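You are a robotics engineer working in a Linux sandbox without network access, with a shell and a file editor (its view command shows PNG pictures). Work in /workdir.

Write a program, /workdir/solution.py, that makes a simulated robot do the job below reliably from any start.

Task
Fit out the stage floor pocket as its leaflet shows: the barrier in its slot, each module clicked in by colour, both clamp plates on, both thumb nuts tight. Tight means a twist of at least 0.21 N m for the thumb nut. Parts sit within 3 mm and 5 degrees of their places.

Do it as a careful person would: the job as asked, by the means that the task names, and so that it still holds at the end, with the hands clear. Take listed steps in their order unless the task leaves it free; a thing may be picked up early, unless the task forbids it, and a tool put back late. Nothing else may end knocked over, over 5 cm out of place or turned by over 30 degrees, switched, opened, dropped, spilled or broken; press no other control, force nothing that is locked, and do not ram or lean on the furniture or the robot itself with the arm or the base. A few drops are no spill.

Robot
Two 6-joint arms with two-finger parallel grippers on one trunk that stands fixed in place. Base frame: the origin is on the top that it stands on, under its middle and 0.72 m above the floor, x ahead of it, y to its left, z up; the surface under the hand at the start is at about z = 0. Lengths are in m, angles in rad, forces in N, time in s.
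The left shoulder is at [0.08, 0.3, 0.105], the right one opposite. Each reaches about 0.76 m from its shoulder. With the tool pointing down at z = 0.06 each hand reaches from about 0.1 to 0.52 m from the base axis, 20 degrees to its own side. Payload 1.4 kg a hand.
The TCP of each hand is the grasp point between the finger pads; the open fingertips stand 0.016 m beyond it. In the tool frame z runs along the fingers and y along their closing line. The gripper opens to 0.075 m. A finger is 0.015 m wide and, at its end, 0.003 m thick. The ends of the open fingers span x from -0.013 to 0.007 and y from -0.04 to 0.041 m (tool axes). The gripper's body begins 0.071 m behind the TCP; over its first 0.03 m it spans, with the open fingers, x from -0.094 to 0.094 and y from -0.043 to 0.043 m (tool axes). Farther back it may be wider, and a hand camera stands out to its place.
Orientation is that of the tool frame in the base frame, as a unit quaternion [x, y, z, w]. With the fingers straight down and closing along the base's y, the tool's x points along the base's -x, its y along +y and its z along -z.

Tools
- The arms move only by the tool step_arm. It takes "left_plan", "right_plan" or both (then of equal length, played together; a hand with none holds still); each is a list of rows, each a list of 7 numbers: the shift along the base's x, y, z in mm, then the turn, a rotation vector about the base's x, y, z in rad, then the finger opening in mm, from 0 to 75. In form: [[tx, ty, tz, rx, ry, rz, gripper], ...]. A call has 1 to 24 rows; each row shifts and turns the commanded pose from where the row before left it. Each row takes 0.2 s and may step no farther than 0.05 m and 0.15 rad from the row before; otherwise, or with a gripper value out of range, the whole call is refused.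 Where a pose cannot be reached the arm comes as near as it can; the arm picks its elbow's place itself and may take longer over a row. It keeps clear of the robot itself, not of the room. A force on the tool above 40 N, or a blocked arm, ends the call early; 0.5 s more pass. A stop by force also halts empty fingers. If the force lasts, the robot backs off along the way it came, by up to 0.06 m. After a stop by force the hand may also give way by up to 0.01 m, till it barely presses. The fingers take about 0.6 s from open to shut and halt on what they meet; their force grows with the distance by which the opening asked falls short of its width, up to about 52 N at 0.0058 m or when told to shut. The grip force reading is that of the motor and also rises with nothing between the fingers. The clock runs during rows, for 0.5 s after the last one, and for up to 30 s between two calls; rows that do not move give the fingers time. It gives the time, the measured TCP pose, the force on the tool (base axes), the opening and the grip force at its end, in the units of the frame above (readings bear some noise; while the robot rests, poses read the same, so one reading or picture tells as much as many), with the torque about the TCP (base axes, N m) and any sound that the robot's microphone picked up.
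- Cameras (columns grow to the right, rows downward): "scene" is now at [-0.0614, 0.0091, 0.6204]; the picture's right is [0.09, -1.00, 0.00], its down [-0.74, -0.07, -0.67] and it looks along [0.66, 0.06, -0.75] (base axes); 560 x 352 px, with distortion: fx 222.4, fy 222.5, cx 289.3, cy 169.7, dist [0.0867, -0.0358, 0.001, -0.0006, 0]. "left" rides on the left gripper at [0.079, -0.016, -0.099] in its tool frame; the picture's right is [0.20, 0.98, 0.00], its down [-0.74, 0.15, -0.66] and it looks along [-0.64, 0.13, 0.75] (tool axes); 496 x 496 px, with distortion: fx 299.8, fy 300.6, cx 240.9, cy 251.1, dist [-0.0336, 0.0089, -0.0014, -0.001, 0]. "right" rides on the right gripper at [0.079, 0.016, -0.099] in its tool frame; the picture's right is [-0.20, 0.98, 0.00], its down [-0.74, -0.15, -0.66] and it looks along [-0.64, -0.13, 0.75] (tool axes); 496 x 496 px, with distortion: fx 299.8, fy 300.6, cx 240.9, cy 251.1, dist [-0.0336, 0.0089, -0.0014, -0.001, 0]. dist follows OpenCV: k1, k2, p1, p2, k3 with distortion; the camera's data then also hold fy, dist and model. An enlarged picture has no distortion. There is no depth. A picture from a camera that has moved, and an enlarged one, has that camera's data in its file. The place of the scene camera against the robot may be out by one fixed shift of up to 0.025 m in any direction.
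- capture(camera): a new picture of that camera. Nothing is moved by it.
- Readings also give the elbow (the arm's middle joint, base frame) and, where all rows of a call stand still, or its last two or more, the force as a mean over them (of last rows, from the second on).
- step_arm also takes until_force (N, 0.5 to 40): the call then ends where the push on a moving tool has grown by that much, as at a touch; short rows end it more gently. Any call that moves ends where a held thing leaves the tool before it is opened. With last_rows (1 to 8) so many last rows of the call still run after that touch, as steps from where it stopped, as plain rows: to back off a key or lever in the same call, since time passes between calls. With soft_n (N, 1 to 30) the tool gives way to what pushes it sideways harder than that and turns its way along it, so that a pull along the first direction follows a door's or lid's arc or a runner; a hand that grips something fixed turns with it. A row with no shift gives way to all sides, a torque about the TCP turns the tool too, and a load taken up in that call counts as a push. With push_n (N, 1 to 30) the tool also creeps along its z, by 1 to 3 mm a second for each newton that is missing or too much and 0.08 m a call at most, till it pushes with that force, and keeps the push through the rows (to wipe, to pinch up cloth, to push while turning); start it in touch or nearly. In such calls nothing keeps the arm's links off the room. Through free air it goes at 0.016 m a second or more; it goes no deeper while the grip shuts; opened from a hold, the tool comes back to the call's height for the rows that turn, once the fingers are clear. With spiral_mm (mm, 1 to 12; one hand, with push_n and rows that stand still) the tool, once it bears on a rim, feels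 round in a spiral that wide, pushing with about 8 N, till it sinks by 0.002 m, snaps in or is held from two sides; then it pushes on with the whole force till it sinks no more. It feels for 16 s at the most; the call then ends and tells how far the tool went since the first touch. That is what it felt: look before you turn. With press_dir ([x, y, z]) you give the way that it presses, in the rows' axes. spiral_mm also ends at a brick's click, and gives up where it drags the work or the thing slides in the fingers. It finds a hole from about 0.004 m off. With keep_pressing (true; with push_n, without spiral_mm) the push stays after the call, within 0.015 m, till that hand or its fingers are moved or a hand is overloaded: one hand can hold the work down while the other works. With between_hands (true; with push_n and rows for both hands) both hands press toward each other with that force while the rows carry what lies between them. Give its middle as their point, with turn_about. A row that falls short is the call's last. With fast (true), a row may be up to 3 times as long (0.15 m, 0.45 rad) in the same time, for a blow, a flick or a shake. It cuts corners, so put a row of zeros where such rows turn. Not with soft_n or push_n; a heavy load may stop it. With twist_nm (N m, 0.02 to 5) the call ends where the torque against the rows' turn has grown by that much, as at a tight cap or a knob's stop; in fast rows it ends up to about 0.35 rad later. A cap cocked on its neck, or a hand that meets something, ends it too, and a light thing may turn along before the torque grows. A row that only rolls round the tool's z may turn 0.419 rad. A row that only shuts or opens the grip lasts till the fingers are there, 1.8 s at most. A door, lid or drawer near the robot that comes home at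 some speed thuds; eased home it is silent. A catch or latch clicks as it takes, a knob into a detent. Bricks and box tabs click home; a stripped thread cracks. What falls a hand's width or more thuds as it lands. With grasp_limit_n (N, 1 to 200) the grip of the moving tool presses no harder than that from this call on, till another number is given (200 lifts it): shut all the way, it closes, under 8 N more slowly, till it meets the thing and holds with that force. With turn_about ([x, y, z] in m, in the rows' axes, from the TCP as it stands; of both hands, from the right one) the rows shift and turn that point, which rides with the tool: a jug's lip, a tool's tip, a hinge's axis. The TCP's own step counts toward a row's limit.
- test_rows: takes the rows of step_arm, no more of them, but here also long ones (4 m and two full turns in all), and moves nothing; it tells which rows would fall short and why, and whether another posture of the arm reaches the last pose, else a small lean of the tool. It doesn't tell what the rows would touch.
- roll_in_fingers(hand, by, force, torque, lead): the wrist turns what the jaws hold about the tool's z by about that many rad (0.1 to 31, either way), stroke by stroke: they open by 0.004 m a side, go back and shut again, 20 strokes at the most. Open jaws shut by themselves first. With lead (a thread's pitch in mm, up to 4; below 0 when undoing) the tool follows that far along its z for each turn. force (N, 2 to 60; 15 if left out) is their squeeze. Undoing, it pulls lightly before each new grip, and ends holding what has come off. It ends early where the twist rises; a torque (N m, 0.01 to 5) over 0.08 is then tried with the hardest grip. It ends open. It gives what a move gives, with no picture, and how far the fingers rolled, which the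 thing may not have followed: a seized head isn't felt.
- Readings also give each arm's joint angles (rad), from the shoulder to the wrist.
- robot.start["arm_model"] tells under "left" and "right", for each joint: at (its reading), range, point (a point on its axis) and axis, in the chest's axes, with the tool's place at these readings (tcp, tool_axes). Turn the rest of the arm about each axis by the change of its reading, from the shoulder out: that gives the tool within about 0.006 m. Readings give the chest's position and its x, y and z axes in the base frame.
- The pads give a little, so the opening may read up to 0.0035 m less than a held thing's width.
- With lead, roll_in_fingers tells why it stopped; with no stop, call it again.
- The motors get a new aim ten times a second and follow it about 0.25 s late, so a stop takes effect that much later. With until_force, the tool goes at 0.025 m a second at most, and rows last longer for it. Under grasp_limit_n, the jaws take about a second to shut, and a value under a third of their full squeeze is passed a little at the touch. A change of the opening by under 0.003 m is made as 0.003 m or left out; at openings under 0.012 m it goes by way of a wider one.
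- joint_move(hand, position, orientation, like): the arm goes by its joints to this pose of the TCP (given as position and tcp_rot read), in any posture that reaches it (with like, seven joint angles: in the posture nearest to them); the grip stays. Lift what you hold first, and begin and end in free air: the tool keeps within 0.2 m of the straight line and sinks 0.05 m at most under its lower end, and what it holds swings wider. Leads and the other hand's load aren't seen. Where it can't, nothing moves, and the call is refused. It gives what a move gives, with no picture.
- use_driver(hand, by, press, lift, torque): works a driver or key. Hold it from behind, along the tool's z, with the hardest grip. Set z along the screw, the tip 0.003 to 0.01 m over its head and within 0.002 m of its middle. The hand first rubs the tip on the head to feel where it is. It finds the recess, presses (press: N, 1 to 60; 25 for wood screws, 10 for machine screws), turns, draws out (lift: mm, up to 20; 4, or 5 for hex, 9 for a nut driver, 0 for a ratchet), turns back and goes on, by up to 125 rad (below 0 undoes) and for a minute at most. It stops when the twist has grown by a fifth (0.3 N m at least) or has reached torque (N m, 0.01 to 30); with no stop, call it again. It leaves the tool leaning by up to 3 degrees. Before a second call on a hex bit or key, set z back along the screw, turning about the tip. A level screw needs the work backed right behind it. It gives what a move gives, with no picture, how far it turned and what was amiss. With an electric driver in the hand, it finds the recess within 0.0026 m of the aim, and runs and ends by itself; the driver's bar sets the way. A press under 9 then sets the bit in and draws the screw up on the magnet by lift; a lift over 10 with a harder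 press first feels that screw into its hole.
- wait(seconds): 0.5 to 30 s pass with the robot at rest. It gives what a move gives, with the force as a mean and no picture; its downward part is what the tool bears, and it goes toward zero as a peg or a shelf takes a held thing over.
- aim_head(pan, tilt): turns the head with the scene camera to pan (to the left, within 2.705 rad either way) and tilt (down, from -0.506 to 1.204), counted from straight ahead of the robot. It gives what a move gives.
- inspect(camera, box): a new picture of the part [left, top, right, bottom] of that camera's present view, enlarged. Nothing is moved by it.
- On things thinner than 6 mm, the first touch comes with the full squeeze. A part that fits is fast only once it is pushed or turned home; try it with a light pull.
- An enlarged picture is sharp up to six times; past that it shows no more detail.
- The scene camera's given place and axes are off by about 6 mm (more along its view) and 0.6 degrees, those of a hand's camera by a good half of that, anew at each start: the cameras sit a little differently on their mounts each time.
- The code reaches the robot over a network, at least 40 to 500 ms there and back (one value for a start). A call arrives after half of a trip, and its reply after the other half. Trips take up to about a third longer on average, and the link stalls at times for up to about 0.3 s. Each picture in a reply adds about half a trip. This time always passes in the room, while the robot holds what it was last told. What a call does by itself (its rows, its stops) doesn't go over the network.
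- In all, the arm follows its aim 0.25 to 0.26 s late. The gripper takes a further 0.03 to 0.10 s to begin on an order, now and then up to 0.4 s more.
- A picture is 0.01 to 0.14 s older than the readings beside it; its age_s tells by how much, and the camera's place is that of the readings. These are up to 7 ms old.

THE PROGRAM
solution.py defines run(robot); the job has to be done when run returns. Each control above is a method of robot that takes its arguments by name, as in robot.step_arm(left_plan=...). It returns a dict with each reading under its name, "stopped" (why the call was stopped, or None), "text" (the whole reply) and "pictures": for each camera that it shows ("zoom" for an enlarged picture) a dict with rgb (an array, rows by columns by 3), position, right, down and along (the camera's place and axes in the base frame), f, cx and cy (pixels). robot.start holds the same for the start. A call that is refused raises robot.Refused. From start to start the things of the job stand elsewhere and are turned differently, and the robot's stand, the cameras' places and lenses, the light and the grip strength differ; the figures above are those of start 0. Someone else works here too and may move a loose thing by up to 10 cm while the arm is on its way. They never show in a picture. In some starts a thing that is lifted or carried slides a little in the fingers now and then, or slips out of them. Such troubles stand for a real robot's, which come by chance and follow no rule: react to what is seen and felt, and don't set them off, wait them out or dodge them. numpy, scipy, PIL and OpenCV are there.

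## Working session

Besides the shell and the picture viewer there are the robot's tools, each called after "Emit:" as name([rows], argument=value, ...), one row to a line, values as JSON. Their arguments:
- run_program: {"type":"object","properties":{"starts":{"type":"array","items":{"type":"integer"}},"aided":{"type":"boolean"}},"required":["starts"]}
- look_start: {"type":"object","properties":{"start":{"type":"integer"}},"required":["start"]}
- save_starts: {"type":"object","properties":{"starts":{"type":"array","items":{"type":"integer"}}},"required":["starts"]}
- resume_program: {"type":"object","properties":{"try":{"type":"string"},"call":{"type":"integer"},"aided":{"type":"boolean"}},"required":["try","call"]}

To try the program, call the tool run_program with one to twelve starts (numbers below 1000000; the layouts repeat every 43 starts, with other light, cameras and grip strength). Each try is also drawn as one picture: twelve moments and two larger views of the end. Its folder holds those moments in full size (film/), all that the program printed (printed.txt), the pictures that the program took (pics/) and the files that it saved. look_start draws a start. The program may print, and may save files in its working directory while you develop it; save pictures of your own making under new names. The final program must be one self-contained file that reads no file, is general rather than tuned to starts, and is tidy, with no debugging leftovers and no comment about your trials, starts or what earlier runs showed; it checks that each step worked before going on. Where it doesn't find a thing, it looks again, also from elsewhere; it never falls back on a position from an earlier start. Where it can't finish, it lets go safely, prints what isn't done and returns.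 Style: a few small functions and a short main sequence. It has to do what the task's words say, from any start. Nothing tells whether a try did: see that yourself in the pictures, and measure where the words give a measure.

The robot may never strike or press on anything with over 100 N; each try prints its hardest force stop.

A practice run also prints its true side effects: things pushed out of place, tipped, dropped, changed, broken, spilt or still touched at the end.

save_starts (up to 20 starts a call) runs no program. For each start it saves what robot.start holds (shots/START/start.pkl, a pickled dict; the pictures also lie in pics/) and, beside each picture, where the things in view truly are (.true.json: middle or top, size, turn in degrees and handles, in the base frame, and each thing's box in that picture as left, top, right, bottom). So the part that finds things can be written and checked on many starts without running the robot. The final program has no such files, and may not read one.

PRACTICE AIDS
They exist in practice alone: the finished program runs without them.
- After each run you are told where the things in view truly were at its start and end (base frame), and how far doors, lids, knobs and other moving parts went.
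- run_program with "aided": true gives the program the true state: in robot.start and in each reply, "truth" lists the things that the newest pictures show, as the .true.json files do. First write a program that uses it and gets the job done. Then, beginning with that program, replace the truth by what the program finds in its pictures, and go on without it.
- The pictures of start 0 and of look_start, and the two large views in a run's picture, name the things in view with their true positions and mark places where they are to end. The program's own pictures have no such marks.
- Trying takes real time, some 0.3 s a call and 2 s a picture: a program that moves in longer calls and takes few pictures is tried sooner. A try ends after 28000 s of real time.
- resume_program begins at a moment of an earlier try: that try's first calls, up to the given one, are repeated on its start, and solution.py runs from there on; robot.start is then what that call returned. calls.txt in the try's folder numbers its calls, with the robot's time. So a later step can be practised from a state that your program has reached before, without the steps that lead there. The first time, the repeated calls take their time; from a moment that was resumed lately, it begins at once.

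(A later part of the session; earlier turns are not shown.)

```bash
cd /workdir; wc -l src/*.py; cat src/a_geometry.py src/b_parts.py
```

```text
   190 src/a_geometry.py
   231 src/b_parts.py
   265 src/c_vision.py
   256 src/d_arm.py
    63 src/e_way.py
   167 src/f_find.py
   245 src/g_cell.py
   187 src/g_plan.py
   202 src/h_hand.py
   231 src/i_fit.py
    79 src/j_main.py
  2116 total
"""Fit out the stage floor pocket: barrier, eight modules, two clamp plates, two thumb nuts.

Lengths are in mm. Poses are 4 x 4 matrices in the pocket's frame unless said otherwise: its origin
is on the table under the pocket's middle, x runs along it to the right, y away from the yellow edge.
The head camera maps the parts; the hand cameras guide every grip and every fit.
"""
import collections
import contextlib
import functools
import itertools
import re

import cv2
import numpy as np
from numpy.linalg import inv, norm
from scipy.optimize import least_squares
from scipy.spatial import ConvexHull, KDTree
from scipy.spatial.transform import Rotation

# ---------------------------------------------------------------- geometry

X, Y, Z = np.eye(3)
DEG = np.pi / 180


class Trouble(Exception):
    """A step did not work out."""


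class Impasse(Exception):
    """The job cannot go on."""


class Jam(Trouble):
    """A part, still in the hand, did not go in."""


class NoGrip(Trouble):
    """The fingers cannot get round a part where it lies."""


def pose(place=(0, 0, 0), turn=(0, 0, 0)):
    T = np.eye(4)
    T[:3, :3] = cv2.Rodrigues(np.array(turn, float))[0]
    T[:3, 3] = place
    return T


def turn_of(T):
    return Rotation.from_matrix(T[:3, :3]).as_rotvec()


def turn_about(point, turn):
    return pose(point, turn) @ pose(-np.asarray(point, float))


def carry(T, points):
    return np.asarray(points, float) @ T[:3, :3].T + T[:3, 3]


def change(A, B):
    """Shift and turn that take pose A to pose B, in the axes both are given in."""
    return np.r_[B[:3, 3] - A[:3, 3], turn_of(B @ inv(A))]


def moved(T, step):
    return pose(step[:3]) @ turn_about(T[:3, 3], step[3:]) @ T


def raised(T, height):
    return pose(height * Z) @ T


def unit(v):
    return v / (norm(v, axis=-1, keepdims=True) + 1e-12)


def dot(a, b):
    return (a * b).sum(-1)


class Solid:
    """The convex hull of some corners, which may also offer edges for the cameras to match."""

    def __init__(self, corners, edges=None):
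        self.corners = np.array(corners, float)
        self.planes = np.unique(ConvexHull(self.corners).equations.round(5), axis=0)
        self.edges = edges

    def distance(self, points):
        return (points @ self.planes[:, :3].T + self.planes[:, 3]).max(-1)

    def hides(self, eye, points, shrink):
        start = self.planes[:, :3] @ eye + self.planes[:, 3] + shrink
        rate = (points - eye) @ self.planes[:, :3].T + 1e-9
        cut = -start / rate
        return np.where(rate < 0, cut, 0).max(1) < np.where(rate > 0, cut, 1).min(1).clip(max=1)

    def probes(self, step):
        """Points on the edges and diagonals, for testing against other solids."""
        pairs = itertools.combinations(self.corners, 2)
        points = np.vstack([np.linspace(a, b, int(norm(a - b) / step) + 2) for a, b in pairs])
        points = points[self.distance(points) > -0.1]
        return points[np.unique((points / (step / 2)).round(), axis=0, return_index=True)[1]]


def line(a, b, step=3.0):
    """Edge samples from a to b, as rows of a point and a direction."""
    a, b = np.array(a, float), np.array(b, float)
    count = max(int(norm(b - a) / step), 1)
    share = (np.arange(count) + 0.5) / count
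    return np.c_[a + share[:, None] * (b - a), np.tile(unit(b - a), (count, 1))]


def chain(points, step=3.0):
    return np.vstack([line(a, b, step) for a, b in zip(points, points[1:])])


def circle(x, y, z, radius, count=24):
    angle = np.linspace(0, 2 * np.pi, count + 1)
    return np.c_[x + radius * np.cos(angle), y + radius * np.sin(angle), np.full(count + 1, z)]


def ring(x, y, z, radius, count=24):
    return chain(circle(x, y, z, radius / np.cos(np.pi / count), count), 99)


def oblong(x, y, z, width, depth):
    signs = (-1, -1), (1, -1), (1, 1), (-1, 1), (-1, -1)
    return np.array([(x + a * width / 2, y + b * depth / 2, z) for a, b in signs])


def box(low, high, rounding=None, step=3.0):
    """A box; given the rounding of its edges, these are matched in pictures."""
    middle, half = np.add(high, low) / 2, np.subtract(high, low) / 2

    def edges(eye):
        found = []
        for along, first, second in (X, Y, Z), (Y, Z, X), (Z, X, Y):
            for a, b in itertools.product((first, -first), (second, -second)):
                spine = middle + (a + b) * (half - rounding)
                fronts = [(eye - spine) @ face > 0 for face in (a, b)]
                if any(fronts):
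                    out = unit(a + b if all(fronts) else np.cross(along, eye - spine))
                    at = spine + rounding * out * np.sign(out @ (a + b))
                    found.append(line(at - along * (half - rounding), at + along * (half - rounding), step))
        return np.vstack(found) if found else np.zeros((0, 6))

    signs = np.array(list(itertools.product((-1, 1), repeat=3)))
    cuts = 0.6 * rounding * (1 - np.eye(3)) if rounding else [0]
    return Solid(np.vstack([middle + signs * (half - cut) for cut in cuts]), None if rounding is None else edges)


def rod(x, y, low, high, radius, matched=False):
    """An upright cylinder; if matched, its flanks and its upper rim are matched in pictures."""
    def edges(eye):
        toward = np.r_[eye[:2] - (x, y), 0]
        near = min(radius / (norm(toward) + 1e-9), 1)
        sides = [radius * (near * unit(toward) + s * np.sqrt(1 - near ** 2) * np.cross(Z, unit(toward)))
                 for s in (-1, 1)]
        flanks = [line(side + (x, y, low), side + (x, y, high), 2) for side in sides]
        return np.vstack(flanks + [ring(x, y, high, radius)])

    corners = [circle(x, y, z, radius, 12)[1:] for z in (low, high)]
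    return Solid(np.vstack(corners), edges if matched else None)


class Shape:
    """Solids with their drawn lines, the flat patches that lack their colour, and sides that are blank."""

    def __init__(self, solids, marks=(), patches=(), blanks=()):
        self.solids, self.marks, self.patches, self.blanks = solids, list(marks), patches, blanks
        self.corners = np.vstack([solid.corners for solid in solids])
        self.middle = (self.corners.min(0) + self.corners.max(0)) / 2
        self.radius = norm(self.corners - self.middle, axis=1).max()
        self.area = ConvexHull(self.corners).area / 4

    def hides(self, eye, points, shrink=0.6):
        return np.any([solid.hides(eye, points, shrink) for solid in self.solids], axis=0)

    def edges(self, eye):
        found = np.vstack(self.marks + [solid.edges(eye) for solid in self.solids if solid.edges])
        return found[~self.hides(eye, found[:, :3])]

    def distance(self, points):
        return np.min([solid.distance(points) for solid in self.solids], axis=0)

    def probes(self):
        return np.vstack([solid.probes(max(9, self.radius / 14)) for solid in self.solids])
# ---------------------------------------------------------------- the parts and the robot's shape

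FLOOR, DECK, SHOULDER, STUD_TOP, ROW = 24, 43.5, 60, 86, 46
COLUMNS = -98, -42, 42, 98
LABELS = {ROW: ("orange", "white", "white", "orange"), -ROW: ("red", "blue", "yellow", "green")}


def star(z, angles=range(0, 361, 6)):
    """The outline of a thumb nut's six lobes."""
    angle = np.array(angles) * DEG
    radius = 13.8 + 1.7 * np.cos(6 * angle)
    return np.c_[radius * np.cos(angle), radius * np.sin(angle), np.full(len(angle), z)]


STUDS = Shape([rod(0, y, *size) for y in LABELS for size in ((DECK, SHOULDER, 8), (SHOULDER, STUD_TOP, 4))])
POCKET = Shape(
    [box((-135, -80, 3), (135, 80, DECK), 0, 5)] + STUDS.solids,
    [chain(oblong(0, 0, DECK, 201.6, 5.6), 5), line((-135, -70, DECK), (135, -70, DECK), 5)]
    + [chain(oblong(x, y, DECK, 35.6, 35.6), 4) for x in COLUMNS for y in LABELS]
    + [chain(oblong(x, y, DECK, 32, 12), 4) for x in COLUMNS for y in (-20, 20)])
WALLS = Shape(
    [box((-135, -80, 0), (135, 80, FLOOR))]
    + [box((-135, s * y, 0), (135, s * end, DECK)) for s in (-1, 1) for y, end in ((3, 28), (64, 80))]
    + [box((x - half, s * 28, 0), (x + half, s * 64, DECK))
       for s in (-1, 1) for x, half in ((-125, 10), (-70, 10), (0, 24), (70, 10), (125, 10))])
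MODULE = Shape(
    [box((-17, -17, 1.8), (17, 17, 35.8), 1.7, 2.5), box((-15.5, -15.5, 0), (15.5, 15.5, 1.8)),
     rod(0, 0, 35.8, 44.2, 14, True), rod(0, 0, 44.2, 46, 12.2)],
    [chain(oblong(0, 0, 0, 31, 31)), ring(0, 0, 46, 10.5)],
    [(oblong(0, 0, 0, 31, 31), -Z), (circle(0, 0, 46, 10.5), Z)],
    [pose(turn=k * np.pi / 2 * Z) @ pose((17, 0, 19), np.pi / 2 * Y) for k in range(4)])
WHITE_MODULE = Shape(MODULE.solids, MODULE.marks[:1], MODULE.patches[:1], MODULE.blanks)
BARRIER = Shape([box((-100, -2, 0), (100, 2, 42), 0)])
PLATE = Shape([box((-125, -24, 0), (125, 24, 7), 0, 4)],
              [ring(x, 0, 7, 15) for x in COLUMNS] + [ring(0, 0, 7, 4.75, 12)],
              [(circle(x, 0, 7, 14), Z) for x in COLUMNS])
NUT = Shape(
    [Solid(np.vstack([star(z, np.add((-30, -6, 6, 30), lobe + end)) for z in (6.5, 18) for end in (0, 180)]))
     for lobe in (0, 60, 120)] + [rod(0, 0, 0, 6.5, 8.5)],
    [chain(star(18), 99), chain(star(6.5), 99), ring(0, 0, 18, 5.2, 16), ring(0, 0, 0, 5.2, 16), ring(0, 0, 0, 8.5)],
    [(circle(0, 0, 18, 5.2), Z), (circle(0, 0, 0, 5.2), -Z)])
BLOCK = Shape([box((-60, -20, -6), (60, 20, 14))])
BATTENS = Shape([box((x - 8, -30, -16), (x + 8, 30, 0)) for x in (-72, 72)])
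LEAFLET = Shape([Solid([(x, y, z) for x in (-210, 210) for y, z in ((0, 0), (140, 265), (193, 0))])])

# A finger in the tool's axes, y counted outward from the jaw: its outline, and slices through it.
FINGER_OUTLINE = ((-49.8, 3.2, -32), (-27.6, 1.4, -8), (-7.3, 1, 16), (4.7, 1, 16), (4.7, 3.8, 16),
                  (5.1, 8.5, -12), (5.3, 23.3, -48))
FINGER_SLICES = ((16, -8, 7, 4), (-12, -31, 7, 9), (-48, -66, 7, 24), (-71, -90, 7, 32))
PALM = [box((-94, -45, -98), (10, 45, -71)), rod(-44, 0, -200, -98, 34)]
HAND_EXTREMES = [(x, y, z) for x, z, half in ((-94, -71, 45), (-78, -200, 20), (97, -86, 30)) for y in (-half, half)]
POST = Shape([rod(-25, 0, 0, 25, 60), rod(-35, 0, 25, 300, 28)])
ARM_FOOT = Shape([box((-38, -100, 0), (38, 100, 4)), rod(0, 0, 0, 140, 42)])
UPPER_ARM = Shape([rod(0, 0, -30, 300, 42)])
FOREARM = Shape([box((-40, -40, 20), (280, 40, 100))])


@functools.lru_cache(None)
def hand_shape(side, gap):
    """Fingers, palm and camera in the tool's frame."""
    fingers = [Solid([(x, s * (gap / 2 + y), z) for z, back, front, thick in pair
                      for x in (back, front) for y in (0, thick)])
               for s in (-1, 1) for pair in zip(FINGER_SLICES, FINGER_SLICES[1:])]
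    camera = box((64, -16 * side - 14, -120), (97, -16 * side + 14, -86))
    return Shape(fingers + PALM + [camera])


class Thing:
    """A shape at a pose."""
    colour = None

    def __init__(self, shape, at):
        self.shape, self.at = shape, at

    def middle(self):
        return carry(self.at, self.shape.middle)

    def heights(self):
        return carry(self.at, self.shape.corners)[:, 2]


def gap_between(first, second, enough=30):
    """How far two things are apart, up to that much; below zero where they overlap."""
    for a, b in (first, second), (second, first):
        points = carry(inv(b.at) @ a.at, a.shape.probes)
        near = ((points > b.shape.corners.min(0) - enough) & (points < b.shape.corners.max(0) + enough)).all(1)
        if near.any():
            enough = max(min(enough, b.shape.distance(points[near]).min()), -5)
    return enough


def hidden(eye, points, things, shrink=-0.8):
    mask = np.zeros(len(points), bool)
    for thing in things:
        back = inv(thing.at)
        mask |= thing.shape.hides(carry(back, eye), carry(back, points), shrink)
    return mask


class Assembly:
    """Things that are matched to a picture as one."""
    middle = np.zeros(3)

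    def __init__(self, things):
        self.things, self.eye, self.found = things, np.zeros(3), None

    def edges(self, eye):
        if norm(eye - self.eye) > 3:
            self.eye, self.found = eye, np.vstack([self.edges_of(thing, eye) for thing in self.things])
        return self.found

    def edges_of(self, thing, eye):
        edges = thing.shape.edges(carry(inv(thing.at), eye))
        edges = np.c_[carry(thing.at, edges[:, :3]), edges[:, 3:] @ thing.at[:3, :3].T]
        return edges[~hidden(eye, edges[:, :3], [other for other in self.things if other is not thing], 0.3)]


def grip(tips, yaw, pitch, deeper=None):
    """A tool pose, turned and then pitched about its closing line.

    The fingertips reach down to that point, or else pass through it by so much.
    """
    over = 7 * abs(np.sin(pitch * DEG)) if deeper is None else 0
    turned = pose(tips + over * Z, yaw * DEG * Z) @ pose(turn=pitch * DEG * Y)
    return turned @ pose((16 - (deeper or 0)) * Z, np.pi * X)


def either_way(*sizes):
    return sorted({sign * size for size in sizes for sign in (1, -1)})


def sideways(middles, tips, pitches):
    """Grips of a long part that is turned on either side about these points, the fingertips so far above them."""
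    return [pose(middle, face * np.pi / 2 * X) @ grip(tips * Z, yaw, pitch)
            for middle in middles for face in (1, -1) for yaw in (0, 180) for pitch in either_way(*pitches)]


def tumbles(tips, leans, repeat):
    return [(tip, lean, repeat) for tip in tips for lean in leans]


class Part(Thing):
    """A thing to be fitted.

    rests: how it is laid out, each as (turn about x, turn about y, yaw that repeats it), in degrees.
    falls: how else it may lie on the table. askew: how it may lie on or against other things.
    sides: which of its axes may point up when it is laid on its side.
    stand: what it is laid out on, and laid_at: how high.
    grips: tool poses in its frame by which it can be fitted. shifts: those by which it can only be moved.
    lift: how far above its seat the fitting begins. turns: in how many ways it goes into its seat.
    relief: how well a hand camera tells its height. certain: the support from which on a match is believed.
    worth_a_relay: the cost of a direct move above which it is rather laid down and gripped anew.
    """
    stand, laid_at, sides, relief, certain, worth_a_relay = None, 0, [], 1, 0.48, 18

    def __init__(self, shape, colour):
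        super().__init__(shape, None)
        self.colour, self.tip, self.not_at = colour, np.zeros(3), []
        self.seat = self.under = self.source = self.fell = None

    def __str__(self):
        return f"{self.colour} {type(self).__name__.lower()}"

    def width(self, hold):
        return np.ptp(self.shape.corners @ hold[:3, 1])

    def ways(self, fallen):
        """How it may lie on the table, each with its height."""
        laid_out = [(*way, self.laid_at) for way in self.rests]
        return laid_out + [(*way, 0) for way in self.falls] * fallen

    def put(self, at):
        """Note where the part lies, and its stand if it still lies on that."""
        self.at = at
        if self.stand and self.source is None and abs(at[2, 3] - self.laid_at) < 1 and at[2, 2] > 0.999:
            self.under = Thing(self.stand, at)

    def lose(self, near):
        self.at, self.fell = None, near

    def refute(self):
        """Note that the part is not where it seemed to be."""
        self.not_at += [self.middle()] * (self.fell is not None)
        self.at = None

    def lies_squarely(self):
        return np.abs(self.at[2, :3]).max() > 0.9999 and self.heights().min() < self.laid_at + 1


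class Barrier(Part):
    rests, falls, stand, laid_at, lift, turns = [(0, 0, 180)], [(90, 0, 180), (0, 0, 180)], BLOCK, 6, 30, 2
    askew, sides = tumbles(range(-60, 91, 30), either_way(0, 9, 18), 180), [Y, -Y]
    certain, worth_a_relay = 0.38, 1000
    grips = [grip((x, 0, 25), yaw, pitch) for x, yaw in ((45, 0), (-45, 180)) for pitch in (0, 12, -12, 24)]
    shifts = (sideways([(x, 0, 21) for x in either_way(40, 65)], -0.8, (0, 18, 36))
              + [grip((x, 0, 28), yaw, pitch) for x in either_way(0, 40, 80) for yaw in (0, 180)
                 for pitch in either_way(0, 25)])

    @property
    def relief(self):
        return 1 if self.at is None or abs(self.at[2, 2]) < 0.9 else 0.04


class Module(Part):
    rests, falls, lift, turns = [(0, 0, 90), (90, 0, 360)], [(180, 0, 90)], 28, 4
    askew = tumbles((0, 180), [0], 90) + tumbles(np.arange(22.5, 180, 22.5), (-22, 0, 22, 45), 360)
    sides = [X, Y, -X, -Y]
    grips = [grip((0, 0, 23), yaw, pitch) for yaw in range(0, 360, 90) for pitch in either_way(0, 9, 18)]
    shifts = ([grip((0, 0, 18), yaw, pitch, 3) for yaw in range(0, 360, 90)
               for pitch in either_way(40, 45, 50, 60, 75, 90, 105, 120, 135, 160)]
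              + [pose(23 * Z, yaw * DEG * Z) @ pose(turn=np.pi / 2 * X) @ grip((0, 0, 0), flip, pitch, 4)
                 for yaw in range(0, 360, 90) for flip in (0, 180) for pitch in either_way(0, 15, 30, 45)])


class Plate(Part):
    rests, falls, stand, laid_at, lift, turns = [(0, 0, 180)], [(0, 0, 180)], BATTENS, 16, 36, 2
    askew, certain = tumbles(either_way(0, 20, 40, 60, 80), either_way(0, 9, 18), 180), 0.72
    grips = [grip((0, 0, z), yaw, pitch) for z in (-3, 1.2) for yaw in (0, 180) for pitch in either_way(0, 12, 24)]
    shifts = ([grip((x, 0, z), yaw, pitch) for x in either_way(0, 20, 45, 70) for z in (-3, 1.2) for yaw in (0, 180)
               for pitch in either_way(0, 18, 30, 38)]
              + sideways([(x, 0, 3.5) for x in either_way(0, 18, 70)], 10, (0, 18, 36)))


class Nut(Part):
    rests, falls, lift, turns = [(0, 0, 60)], [(90, 0, 360), (180, 0, 60)], 30, 12
    askew = tumbles((0, 180), [0], 60) + tumbles(np.arange(22.5, 180, 22.5), (0, 25), 360)
    sides = [Y, -Y]
    grips = [grip((0, 0, 6), yaw, pitch) for yaw in range(0, 360, 60) for pitch in either_way(0, 10, 20)]
    shifts = ([grip((0, 0, 3), yaw, pitch) for yaw in range(0, 360, 30) for pitch in either_way(30, 38)]
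              + [grip((0, 0, 11), yaw, pitch, 1) for yaw in range(0, 360, 30)
                 for pitch in either_way(45, 60, 90, 120, 135, 165)])
```

```bash
cd /workdir; cat src/c_vision.py src/d_arm.py
```

```text
# ---------------------------------------------------------------- pictures

# Where each paint lies, from glare to shade, in the plane of log(red / green) and log(blue / green).
PAINTS = {"red": ((0.62, -0.05), (0.85, -0.2), (1.5, -0.25)),
          "orange": ((0.32, -0.2), (0.6, -0.42), (0.8, -0.8), (0.9, -1.8)),
          "yellow": ((0.1, -0.55), (0.3, -1.2), (0.35, -2.5)),
          "green": ((-0.18, -0.15), (-1, -0.55)),
          "blue": ((-0.09, 0.3), (-0.3, 0.55), (-0.8, 0.75)),
          "purple": ((0.13, 0.25), (0.4, 0.8)),
          "grey": ((0, 0), (0.07, -0.1)),
          "wood": ((0.14, -0.23), (0.23, -0.35))}


@functools.lru_cache(None)
def paint_chart(paint):
    """Over that plane: from 1 where this paint is clearly the nearest, to -1 where another is."""
    cells = (np.stack(np.mgrid[:256, :256], -1) - 128) / 50
    tracks = {name: chain(np.c_[track, np.zeros(len(track))], 0.03)[:, :2] for name, track in PAINTS.items()}
    apart = {name: KDTree(track).query(cells)[0] for name, track in tracks.items()}
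    own = apart.pop(paint)
    return np.clip((np.min(list(apart.values()), axis=0) - own) / 0.08, -1, 1).astype(np.float32)


class View:
    """A picture, its lens, and the camera's pose: as the robot gives it, and as best known."""

    def __init__(self, picture):
        axes = np.array([picture["right"], picture["down"], picture["along"]]).T
        self.given = pose(np.array(picture["position"]) * 1000, turn_of(axes))
        self.at = self.given
        self.focal = np.array([picture["f"], picture.get("fy", picture["f"])])
        self.centre = np.array([picture["cx"], picture["cy"]])
        self.distortion = np.array(picture.get("dist", np.zeros(5)), float)
        self.rgb = cv2.GaussianBlur(picture["rgb"].astype(np.float32), (0, 0), 0.7)
        self.size = np.array(self.rgb.shape[1::-1])
        self.tint = np.ones(3)

    def votes(self, colour):
        """For each pixel: from 1 if it shows that colour, to -1 if it does not."""
        if colour in PAINTS:
            logs = np.log(self.rgb / self.tint.astype(np.float32) + 6)
            cells = np.clip((logs[..., ::2] - logs[..., 1:2]) * 50 + 128.5, 0, 255).astype(np.uint8)
            return paint_chart(colour)[cells[..., 0], cells[..., 1]]
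        light = self.rgb.mean(2)
        light = light / np.median(np.r_[light[self.votes("wood") > 0], 130])
        return np.minimum(self.votes("grey"), 5 * (light - 0.6 if colour == "white" else 0.95 - light)).clip(-1, 1)

    def pixels(self, points):
        local = carry(inv(self.at), points)
        flat = np.clip(local[..., :2] / np.maximum(local[..., 2:], 1), -1.5, 1.5)
        x, y = flat[..., 0], flat[..., 1]
        k1, k2, p1, p2, k3 = self.distortion
        r = x * x + y * y
        bent = x * k + 2 * p1 * x * y + p2 * (r + 2 * x * x), y * k + 2 * p2 * x * y + p1 * (r + 2 * y * y)
        return np.stack(bent, -1) * self.focal + self.centre

    def on_level(self, pixel, height):
        """The point at that height which the pixel shows."""
        flat = (np.reshape(pixel, (1, 1, 2)) - self.centre) / self.focal
        ray = self.at[:3, :3] @ np.r_[cv2.undistortPoints(flat, np.eye(3), self.distortion).ravel(), 1]
        return self.at[:3, 3] + ray * (height - self.at[2, 3]) / min(ray[2], -0.05)

    def within(self, pixels, margin=3):
        return ((pixels > margin) & (pixels < self.size - 1 - margin)).all(-1)

    def scale(self, point):
        """Pixels to the millimetre at that point."""
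        return self.focal[0] / max(carry(inv(self.at), point)[2], 30)


def sample(image, pixels):
    pixels = pixels.astype(np.float32)
    return cv2.remap(image, pixels[..., 0], pixels[..., 1], cv2.INTER_LINEAR, borderMode=cv2.BORDER_REPLICATE)


def polygons(view, shape, at):
    """Pixel outlines of the shape's solids, and of those patches that face the camera."""
    back = inv(view.at) @ at
    solids = []
    for solid in shape.solids:
        corners = solid.corners if carry(back, solid.corners)[:, 2].min() > 30 else solid.probes(8)
        pixels = view.pixels(carry(at, corners[carry(back, corners)[:, 2] > 10]))
        solids += [cv2.convexHull(pixels.astype(np.float32))[:, 0]] if len(pixels) else []
    eye = inv(back)[:3, 3]
    return solids, [view.pixels(carry(at, rim)) for rim, out in shape.patches if (eye - rim[0]) @ out > 0]


def fill(canvas, outlines, value=1, origin=0, zoom=1):
    for outline in outlines:
        cv2.fillConvexPoly(canvas, ((outline - origin) * zoom * 8).astype(np.int32), value, cv2.LINE_8, 3)
    return canvas


def covered(view, things):
    """The pixels that these things may cover."""
    canvas = (view.rgb.max(2) < 1).astype(np.uint8)
    for thing in things:
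        fill(canvas, polygons(view, thing.shape, thing.at)[0])
    return cv2.dilate(canvas, np.ones((5, 5), np.uint8)) > 0


def match_outline(view, votes, shape, at, slide):
    """Slide the shape's silhouette over votes for (1) and against (-1) its colour, up to that far."""
    middle = carry(at, shape.middle)
    zoom = min(1, (20 + shape.radius / 4) / shape.radius / view.scale(middle))
    solids, patches = polygons(view, shape, at)
    if not solids:
        return Match(at)
    low, high = np.vstack(solids).min(0) - 5 / zoom, np.vstack(solids).max(0) + 5 / zoom
    width, height = np.clip((high - low) * zoom + 1, 1, 400).astype(int)
    whole = fill(np.zeros((height, width), np.float32), solids, 1, low, zoom)
    painted = fill(whole.copy(), patches, 0, low, zoom)
    border = cv2.dilate(whole, np.ones((7, 7), np.uint8)) - whole
    play = int(slide * view.scale(middle) * zoom) + 1
    window = cv2.warpAffine(votes, np.c_[np.eye(2) * zoom, play - low * zoom], (width + 2 * play, height + 2 * play))
    kernel = (painted - 0.5 * border) / float(shape.area * (view.scale(middle) * zoom) ** 2)
    _, score, _, place = cv2.minMaxLoc(cv2.matchTemplate(window, kernel, cv2.TM_CCORR))
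    seen_at = view.on_level(view.pixels(middle) + (np.array(place) - play) / zoom, middle[2])
    return Match(pose(seen_at - middle) @ at, score)


def shown_edges(view, shape, at, others):
    """The shape's edge samples that should show: points, pixels, and directions across them."""
    edges = shape.edges(carry(inv(at), view.at[:3, 3]))
    points, ahead = carry(at, edges[:, :3]), carry(at, edges[:, :3] + 0.2 * edges[:, 3:])
    pixels = view.pixels(points)
    along = unit(view.pixels(ahead) - pixels)
    keep = view.within(pixels) & (carry(inv(view.at), points)[:, 2] > 15)
    keep[keep] = ~hidden(view.at[:3, 3], points[keep], others)
    return points[keep], pixels[keep], along[keep] @ np.array([[0, 1], [-1, 0]])


def steps_across(view, pixels, across, reach):
    """Where, and how strongly, the colour steps within reach across each edge sample."""
    offsets = np.arange(-reach - 1, reach + 1.1, 0.5)
    track = pixels[:, None] + offsets[:, None] * across[:, None]
    along = across[:, None] @ np.array([[0, 1], [-1, 0]])
    profile = sum(sample(view.rgb, track + k * along) for k in (-1.2, 0, 1.2)) / 3
    slope = norm(profile[:, 2:] - profile[:, :-2], axis=2)
    before, here, after = slope[:, :-2], slope[:, 1:-1], slope[:, 2:]
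    strength = here / np.sqrt(profile[:, 2:-2].mean(2) + 20)
    place = offsets[2:-2] + 0.25 * (before - after) / np.minimum(before - 2 * here + after, -1e-6)
    return place, np.where((here > before) & (here >= after), np.clip(strength - 0.25, 0, 1), 0)


class Match:
    """A pose fitted to a picture, how well the picture bears it out, and on how many edge samples."""

    def __init__(self, at, support=0.0, count=0):
        self.at, self.support, self.count = at, support, count

    def __lt__(self, other):
        return self.support < other.support


def match_edges(view, shape, guess, doubt, others=(), reach=6, start=None, pivot=None):
    """Fit a pose to the picture's edges. Doubt is the guess's spread: three shifts, three turns."""
    pivot = carry(guess, shape.middle) if pivot is None else pivot
    doubt = np.asarray(doubt, float)
    doubt = np.diag(doubt) if doubt.ndim == 1 else doubt
    prior = inv(doubt @ doubt.T)
    at = guess if start is None else start
    while True:
        points, pixels, across = shown_edges(view, shape, at, others)
        if len(points) < 12:
            return Match(guess)
        place, strength = steps_across(view, pixels, across, reach)
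        centre = carry(at @ inv(guess), pivot)
        rate = np.stack([dot(view.pixels(points + 0.1 * axis) - pixels, across) / 0.1 for axis in (X, Y, Z)], 1)
        rate = np.c_[rate, np.cross(points - centre, rate)]
        strayed = np.r_[centre - pivot, turn_of(at @ inv(guess))]
        step, rows = np.zeros(6), np.arange(len(points))
        for width in reach / 2, reach / 3, reach / 4:
            weights = strength * np.exp(-0.5 * ((place - (rate @ step)[:, None]) / width) ** 2)
            best = weights.argmax(1)
            weight, wanted = weights[rows, best], place[rows, best]
            weighted = rate.T * weight / max(width, 1) ** 2
            step = np.linalg.solve(weighted @ rate + prior, weighted @ wanted - prior @ strayed)
        at = pose(step[:3]) @ turn_about(centre, step[3:]) @ at
        if reach <= 2:
            near = np.abs(wanted - rate @ step) < 1
            return Match(at, np.mean(near * np.minimum(4 * strength[rows, best], 1)), len(points))
        reach = max(round(reach * 0.7), 2)


def seek_edges(view, shape, guess, doubt, others=(), pivot=None):
    """As match_edges, but first trying many poses within the doubt of the guess."""
    pivot = carry(guess, shape.middle) if pivot is None else pivot
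    doubt = np.asarray(doubt, float)
    doubt = np.diag(doubt) if doubt.ndim == 1 else doubt
    points, pixels, across = shown_edges(view, shape, guess, others)
    if len(points) < 12:
        return Match(guess)
    chance = np.random.default_rng(0)
    some = chance.permutation(len(points))[:250]
    sector = np.round(np.arctan2(across[some, 1], across[some, 0]) / np.pi * 8).astype(int) % 8
    low, high = np.clip([pixels.min(0) - 100, pixels.max(0) + 100], 0, view.size - 1).astype(int)
    tone = np.sqrt(view.rgb[low[1]:high[1] + 1, low[0]:high[0] + 1] + 4)
    dx, dy = cv2.Sobel(tone, -1, 1, 0) / 8, cv2.Sobel(tone, -1, 0, 1) / 8
    slopes = np.minimum([norm(dx * np.cos(a) + dy * np.sin(a), axis=2)
                         for a in np.arange(8, dtype=np.float32) * np.pi / 8], 0.8)
    slopes = np.maximum(slopes - 0.7 * np.roll(slopes, 4, 0) - 0.04, 0)
    trials = chance.normal(size=(2500, 6)) @ doubt.T
    for blur, spread in (4, 0.35), (3, 0.2), (2.5, 0.1), (1.5, 0):
        maps = np.array([cv2.GaussianBlur(slope, (0, 0), blur) for slope in slopes])
        score = []
        for batch in np.array_split(trials, len(trials) // 200):
            turns = Rotation.from_rotvec(batch[:, 3:]).as_matrix().transpose(0, 2, 1)
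            pixels = view.pixels((points[some] - pivot) @ turns + pivot + batch[:, None, :3])
            column, row = (np.clip(pixels.round(), low, high) - low).astype(int).transpose(2, 0, 1)
            score += list((maps[sector, row, column] * view.within(pixels)).mean(1))
        best = trials[np.argsort(score)[:-13:-1]]
        trials = np.vstack([best, np.repeat(best, 70, 0) + spread * chance.normal(size=(840, 6)) @ doubt.T])
    starts = pose(best[0, :3]) @ turn_about(pivot, best[0, 3:]) @ guess, guess
    return max(match_edges(view, shape, guess, 2 * doubt, others, 4, start, pivot) for start in starts)


def seek_wider(view, shape, guess, doubt, others=(), pivot=None):
    """As seek_edges, but going farther from the guess if nothing is found near it."""
    found = seek_edges(view, shape, guess, doubt, others, pivot)
    if found.support < 0.55:
        found = max(found, seek_edges(view, shape, guess, 4 * np.array(doubt), others, pivot))
    return found


def find_pocket(view, middle, reach, yaws):
    """The pocket's pose in the view's frame, by matching a drawing of it to the levelled picture."""
    cell, size = 4, 100
    steps = np.arange(-reach - 200, reach + 200, cell)
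    grid = np.stack(np.meshgrid(middle[0] + steps, middle[1] + steps, [DECK], indexing="ij"), -1)
    level = sample(cv2.GaussianBlur(view.rgb, (0, 0), 0.6), view.pixels(grid[:, :, 0]))
    paints = {"orange": (235, 120, 50), "white": (240, 240, 240), "red": (200, 50, 45),
              "blue": (50, 90, 190), "yellow": (235, 205, 60), "green": (50, 145, 75)}
    drawing = [((0, 0, 270, 160), (150, 150, 150)), ((0, -75, 270, 10), paints["yellow"]), ((0, 0, 200, 5), (40,) * 3)]
    for y, colours in LABELS.items():
        for x, colour in zip(COLUMNS, colours):
            drawing += [((x, y, 36, 36), (55,) * 3), ((x, np.sign(y) * 20, 32, 12), paints[colour])]
    contrast = np.array([[0.33, 0.8, 0.5], [0.33, -0.8, 0.5], [0.33, 0, -1]], np.float32)
    found = []
    for yaw in yaws:
        template = np.full((size, size, 3), (190, 155, 105), np.uint8)
        for (x, y, width, depth), paint in drawing:
            corners = carry(pose(turn=yaw * Z), oblong(x, y, 0, width, depth))[:, 1::-1] / cell + size // 2
            cv2.fillConvexPoly(template, (corners * 16).astype(np.int32), paint, cv2.LINE_8, 4)
        fine = [cv2.GaussianBlur(a, (0, 0), 1) - cv2.GaussianBlur(a, (0, 0), 6)
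                for a in (level @ contrast, template.astype(np.float32) @ contrast)]
        _, score, _, (column, row) = cv2.minMaxLoc(cv2.matchTemplate(*fine, cv2.TM_CCOEFF_NORMED))
        found.append((score, yaw, *grid[row + size // 2, column + size // 2, 0, :2]))
    score, yaw, x, y = max(found)
    return Match(pose((x, y, 0), yaw * Z), score)


def stitch(tiles):
    """One picture from enlarged parts of the same view; black where none of them reaches."""
    focal = tiles[0]["f"]
    spans = [(np.array([(0, 0), tile["rgb"].shape[1::-1]]) - (tile["cx"], tile["cy"])) * focal / tile["f"]
             for tile in tiles]
    low, high = np.min(spans, (0, 1)), np.max(spans, (0, 1))
    width, height = (high - low).astype(int)
    canvas = np.zeros((height, width, 3), np.uint8)
    for tile, span in zip(tiles, spans):
        warp = np.c_[np.eye(2) * focal / tile["f"], span[0] - low]
        cv2.warpAffine(tile["rgb"], warp, (width, height), canvas, cv2.INTER_CUBIC, cv2.BORDER_TRANSPARENT)
    return dict(tiles[0], rgb=canvas, cx=-low[0], cy=-low[1])
# ---------------------------------------------------------------- the arms

SIDES = {"left": 1, "right": -1}
LOW = np.array([-2.4, -1.3, 0.7, -1.45, 0.15, -2.0])
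HIGH = np.array([1.5, 1.9, 2.95, 1.485, 2.99, 2.0])
FRICTION = np.array([0.38, 1.1, 1.05, 1.05, 1.05, 0.85]) * DEG
STIFFNESS = np.array([80, 80, 80, 80, 12, 12]) * 1000.0
OFFSET_DOUBT = np.r_[15, 15, np.full(6, 2.5 * DEG)]
PLAY_DOUBT = np.r_[1, 1, 1, np.full(3, 0.3 * DEG)]
PARKED = np.array([-1.95, 0.15, 1.55, 1.42, np.pi / 2, 0])


def links(side, q):
    """The frames of shoulder, elbow, wrist and tool in the robot's base frame."""
    shoulder = pose((60, 300 * side, 0), -side * q[0] * Z) @ pose((20, 0, 105), q[1] * Y)
    elbow = shoulder @ pose((0, 0, 264), (q[2] - np.pi / 2) * Y)
    wrist = elbow @ pose((245, 0, 60), q[3] * Y)
    flange = wrist @ pose((74, 0, 0), side * (q[4] - np.pi / 2) * Z) @ pose((166.4, 0, 0), -side * q[5] * X)
    return shoulder, elbow, wrist, flange @ pose((0, 0, -44), np.pi / 2 * Y)


def joints_for(side, T):
    """The joint angles for one or many tool poses in the base frame, whatever the joints' limits."""
    x, y, z, place = (T[..., :3, k] for k in range(4))
    wrist = place - 44 * x - 166.4 * z - (60, 300 * side, 105)
    yaw = np.arctan2(wrist[..., 1], wrist[..., 0])
    out = np.stack([np.cos(yaw), np.sin(yaw), 0 * yaw], -1)
    pitch = np.arctan2(-z[..., 2], dot(z, out))
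    up = out * np.sin(pitch)[..., None] + Z * np.cos(pitch)[..., None]
    far, high = dot(wrist, out) - 20 - 74 * np.cos(pitch), wrist[..., 2] + 74 * np.sin(pitch)
    forearm = np.hypot(245, 60)
    bend = np.arccos(np.clip((far ** 2 + high ** 2 - 264 ** 2 - forearm ** 2) / (2 * 264 * forearm), -1, 1))
    shoulder = np.arctan2(far, high) - np.arctan2(forearm * np.sin(bend), 264 + forearm * np.cos(bend))
    elbow = bend + np.arctan2(60, 245)
    lean = np.arcsin(np.clip(dot(z, np.cross(Z, out)), -1, 1))
    return np.stack([-side * yaw, shoulder, elbow, pitch - shoulder - elbow + np.pi / 2,
                     np.pi / 2 + side * lean, -side * np.arctan2(dot(y, up), -dot(x, up))], -1)


class Arm:
    """One arm: moves it against its joints' friction, and knows where its hand truly is."""

    def __init__(self, robot, name, base):
        self.robot, self.name, self.side = robot, name, SIDES[name]
        self.base = self.rough_base = base
        self.sightings, self.spread = [], np.diag(OFFSET_DOUBT ** 2)
        self.offset, self.play, self.lead, self.lean = np.zeros((4, 6))
        self.opening, self.heard, self.shunned = 75, "", []
        self.held = self.held_gap = self.grasp = None
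        self.read(robot.start)
        self.given_mount = inv(self.as_read(self.q)) @ View(robot.start["pictures"][name]).given
        self.mount, self.tint = self.given_mount, np.ones(3)

    def as_read(self, q):
        return links(self.side, q)[-1]

    def tool(self, q=None):
        return self.base @ self.as_read((self.q if q is None else q) + self.offset + self.play)

    def carried(self):
        return self.tool() @ self.grasp

    def solve(self, tool):
        return joints_for(self.side, inv(self.base) @ tool) - self.offset - self.play

    def reach(self, tool):
        """As solve, but where the wrist's range ends the tool leans outward about its TCP."""
        axis = unit(np.cross(tool[:3, 3] - self.foot(), Z))
        for lean in np.arange(0, 70, 1.5) * DEG:
            q = self.solve(turn_about(tool[:3, 3], lean * axis) @ tool)
            if q[3] <= HIGH[3] and q[2] >= LOW[2]:
                break
        return np.clip(q, LOW, HIGH)

    def foot(self):
        return carry(self.base, (60, 300 * self.side, 0))

    def fixtures(self):
        feet = [Thing(ARM_FOOT, self.base @ pose((60, 300 * side, 0))) for side in SIDES.values()]
        return feet + [Thing(POST, self.base)]

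    def read(self, reply):
        q = np.delete(reply[self.name + "_joint angles"], 2)
        place = self.as_read(q)[:3, 3]
        rate = np.array([self.as_read(q + 1e-4 * e)[:3, 3] - place for e in np.eye(6)]).T / 1e-4
        miss = np.array(reply[self.name + "_position"]) * 1000 - place
        self.q = q + rate.T @ np.linalg.solve(rate @ rate.T + 1e4 * np.eye(3), miss)
        self.gap = reply[self.name + "_finger_gap"] * 1000
        self.force = self.base[:3, :3] @ reply[self.name + "_contact_force"]  #dev
        self.moment = self.base[:3, :3] @ reply[self.name + "_moment"]  #dev
        self.reply = reply
        self.listen(reply)

    def listen(self, reply):
        self.heard += " ".join(re.findall(r"heard: .*", reply["text"]))

    def rows(self, aims, opening):
        poses = [self.as_read(q) for q in [self.q + self.lead] + list(aims)]
        return [[*map(float, change(a, b)), float(opening)] for a, b in zip(poses, poses[1:])]

    def refusals(self, path, opening):
        """The places in a path of up to 24 postures at which the robot would keep from meeting itself."""
        reply = self.robot.test_rows(**{self.name + "_plan": self.rows(path, opening)})
        short = str(reply.get(self.name + " hand would fall short", ""))
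        return [int(row) - 1 for row in re.findall(r"\d+", short.split("(")[0])]

    def send(self, aims, rests=0, **options):
        """Take the commanded joint angles through the aims; tells whether all rows were run."""
        steps = [self.q + self.lead]
        start = self.q  #dev
        for goal in aims:
            step = change(self.as_read(steps[-1]), self.as_read(goal))
            count = int(max(norm(step[:3]) / 40, norm(step[3:]) / 0.142, np.abs(goal - steps[-1]).max() / 0.142)) + 1
            steps += list(np.linspace(steps[-1], goal, count + 1)[1:])
        steps += steps[-1:] * rests
        rows = self.rows(steps[1:], self.opening)
        for first in range(0, len(rows), 24):
            self.read(self.robot.step_arm(**{self.name + "_plan": rows[first:first + 24]}, **options))
            note("call", self, start, steps[-1], len(rows), options)  #dev
            halted = self.reply["stopped"] or any("reach" in key for key in self.reply)
            self.lead = np.zeros(6) if halted else steps[:first + 25][-1] - self.q
            if self.held and (self.gap < self.held_gap / 2 or "held thing left" in self.reply["text"]):
                self.lose()
            bent = re.search(r"row (\d+): joint 4 at its end", self.reply["text"])
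            if bent and not self.reply["stopped"]:
                rest = np.array(steps[first + int(bent[1]):])
                rest[:, 3] = rest[:, 3].clip(max=min(rest[0, 3], self.q[3]) - 0.02)
                return rest[0, 3] > HIGH[3] - 0.15 and self.send(rest, **options)
            if halted:
                return False
        return True

    def take(self, part, across):
        """Note that the fingers have shut across the part, and so have squared and centred it."""
        grasp = inv(self.tool()) @ part.at
        self.held, self.held_gap = part, self.gap
        self.grasp = turn_about(10 * Z, np.cross(grasp[:3, :3] @ across, Y)) @ grasp
        self.grasp[:3, 3] -= Y * (carry(self.grasp, part.shape.middle) @ Y)

    def lose(self):
        part, self.held, self.lean = self.held, None, np.zeros(6)
        part.lose(carry(self.carried(), part.shape.middle))
        raise Trouble(f"the {part} has slipped out of the fingers")

    def follow(self, path, rests=1, push=None, **options):
        """Take the joints themselves along the path, leading each by what its friction holds back.

        With a push (N), the hand is taken to be in touch, and comes to press so by the path's end.
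        """
        q, lead, aims = self.q, np.clip(self.lead - self.lean, -FRICTION, FRICTION), []
        lean = np.zeros(6) if push is None else self.lean_for(path[-1], push)
        for goal, share in zip(path, np.linspace(0, 1, len(path) + 1)[1:]):
            moving = np.abs(goal - q) > 0.1 * DEG
            lead = np.where(moving, np.sign(goal - q) * FRICTION, lead)
            q = np.where(moving, goal, q)
            aims.append(q + lead + self.lean + share * (lean - self.lean))
        done = self.send(aims, rests, **options)
        if done and push is None:
            self.lead = np.clip((self.lead + lead) / 2, -FRICTION, FRICTION)
        self.lean = lean * done
        return done

    def go(self, *tools, step=8, **options):
        """Move the tool in straight lines through these poses."""
        path = []
        for start, end in zip((self.tool(),) + tools, tools):
            path += straight(self, start, end, step)
        return self.follow(path, **options)

    def settle(self, tool):
        """Move the tool there, and make up for what the joints' friction leaves over."""
        for _ in range(3):
            if norm(change(tool, self.tool())[:3]) > 2.5:
                self.go(tool)

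    def is_parked(self):
        return np.abs(self.q - PARKED).max() < 0.15

    def bring(self, *places, **options):
        """Move what the hand holds through these poses."""
        return self.go(*(at @ inv(self.grasp) for at in places), **options)

    def open(self, width):
        self.opening = float(np.clip(width, 0, 75))
        self.send([], 2)

    def lean_for(self, q, force):
        """How far the joints' aims must lie beyond q to press so with the fingertips, or with what they hold."""
        point = carry(self.grasp, self.held.tip) if self.held else 16 * Z
        rate = np.array([carry(self.tool(q + 1e-4 * e) - self.tool(q), point) for e in np.eye(6)]) / 1e-4
        return rate @ force / STIFFNESS

    def relax(self):
        """Stop pressing."""
        self.send([self.q + self.lead / 2, self.q], 1)
        self.lean = np.zeros(6)

    def capture(self, box=None):
        """A picture from the hand camera, placed by the arm's readings at that moment."""
        reply = self.robot.inspect(camera=self.name, box=box) if box else self.robot.capture(camera=self.name)
        view = View(reply["pictures"]["zoom" if box else self.name])
        q = joints_for(self.side, view.given @ inv(self.given_mount))
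        self.lead, self.q = self.lead + self.q - q, q
        self.listen(reply)
        view.at, view.tint = self.tool() @ self.mount, self.tint
        note("view", self, reply)  #dev
        return view

    def body(self):
        """The hand as it stands in its own camera's way."""
        return Thing(Shape(hand_shape(self.side, round(self.gap)).solids[:-1]), self.tool())

    def limbs(self):
        shoulder, elbow = links(self.side, self.q + self.offset)[:2]
        return [Thing(UPPER_ARM, self.base @ shoulder), Thing(FOREARM, self.base @ elbow), self.body()]

    def camera_if(self, errors, q):
        return pose((*errors[:2], 0)) @ self.rough_base @ self.as_read(q + errors[2:]) @ self.mount

    def errors(self):
        return np.r_[(self.base - self.rough_base)[:2, 3], self.offset]

    def doubt(self):
        """How far the camera's pose may be out, as the root of its covariance."""
        errors = self.errors()
        rate = np.array([change(self.camera_if(errors, self.q), self.camera_if(errors + 1e-4 * e, self.q))
                         for e in np.eye(8)]).T / 1e-4
        return np.linalg.cholesky(rate @ self.spread @ rate.T + np.diag(PLAY_DOUBT ** 2))

    def learn(self, camera):
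        """Take the camera's true pose: refit the joints' offsets to all such poses, and call the rest play."""
        self.sightings = [(q, at) for q, at in self.sightings if np.abs(q - self.q).max() > 0.25][-20:]
        self.sightings.append((self.q, camera))

        def misses(errors):
            return np.concatenate([errors / OFFSET_DOUBT] + [
                change(self.camera_if(errors, q), at) / PLAY_DOUBT for q, at in self.sightings])

        fit = least_squares(misses, self.errors(), x_scale=OFFSET_DOUBT, loss="soft_l1", f_scale=2, max_nfev=8)
        self.base, self.offset = pose((*fit.x[:2], 0)) @ self.rough_base, fit.x[2:]
        self.spread = inv(fit.jac.T @ fit.jac)

    def trust(self, camera):
        self.play = joints_for(self.side, inv(self.base) @ camera @ inv(self.mount)) - self.q - self.offset

    def find_mount(self):
        """Find where the camera truly sits on the hand, from the outline of the open fingers."""
        view = self.capture()
        view.at = self.given_mount
        outline = [chain((np.add(FINGER_OUTLINE, (0, self.gap / 2, 0)) * (1, s, 1)), 2) for s in (-1, 1)]
        doubt = np.kron(np.eye(2), view.at[:3, :3]) * (2.5, 2.5, 4.5, 0.003, 0.003, 0.003)
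        found = seek_edges(view, Shape(PALM, outline), np.eye(4), doubt, pivot=view.at[:3, 3])
        note("mount", self.name, found.support, change(self.given_mount, inv(found.at) @ self.given_mount))  #dev
        if found.support > 0.6:
            self.mount = inv(found.at) @ self.given_mount
        return found.support > 0.6
```

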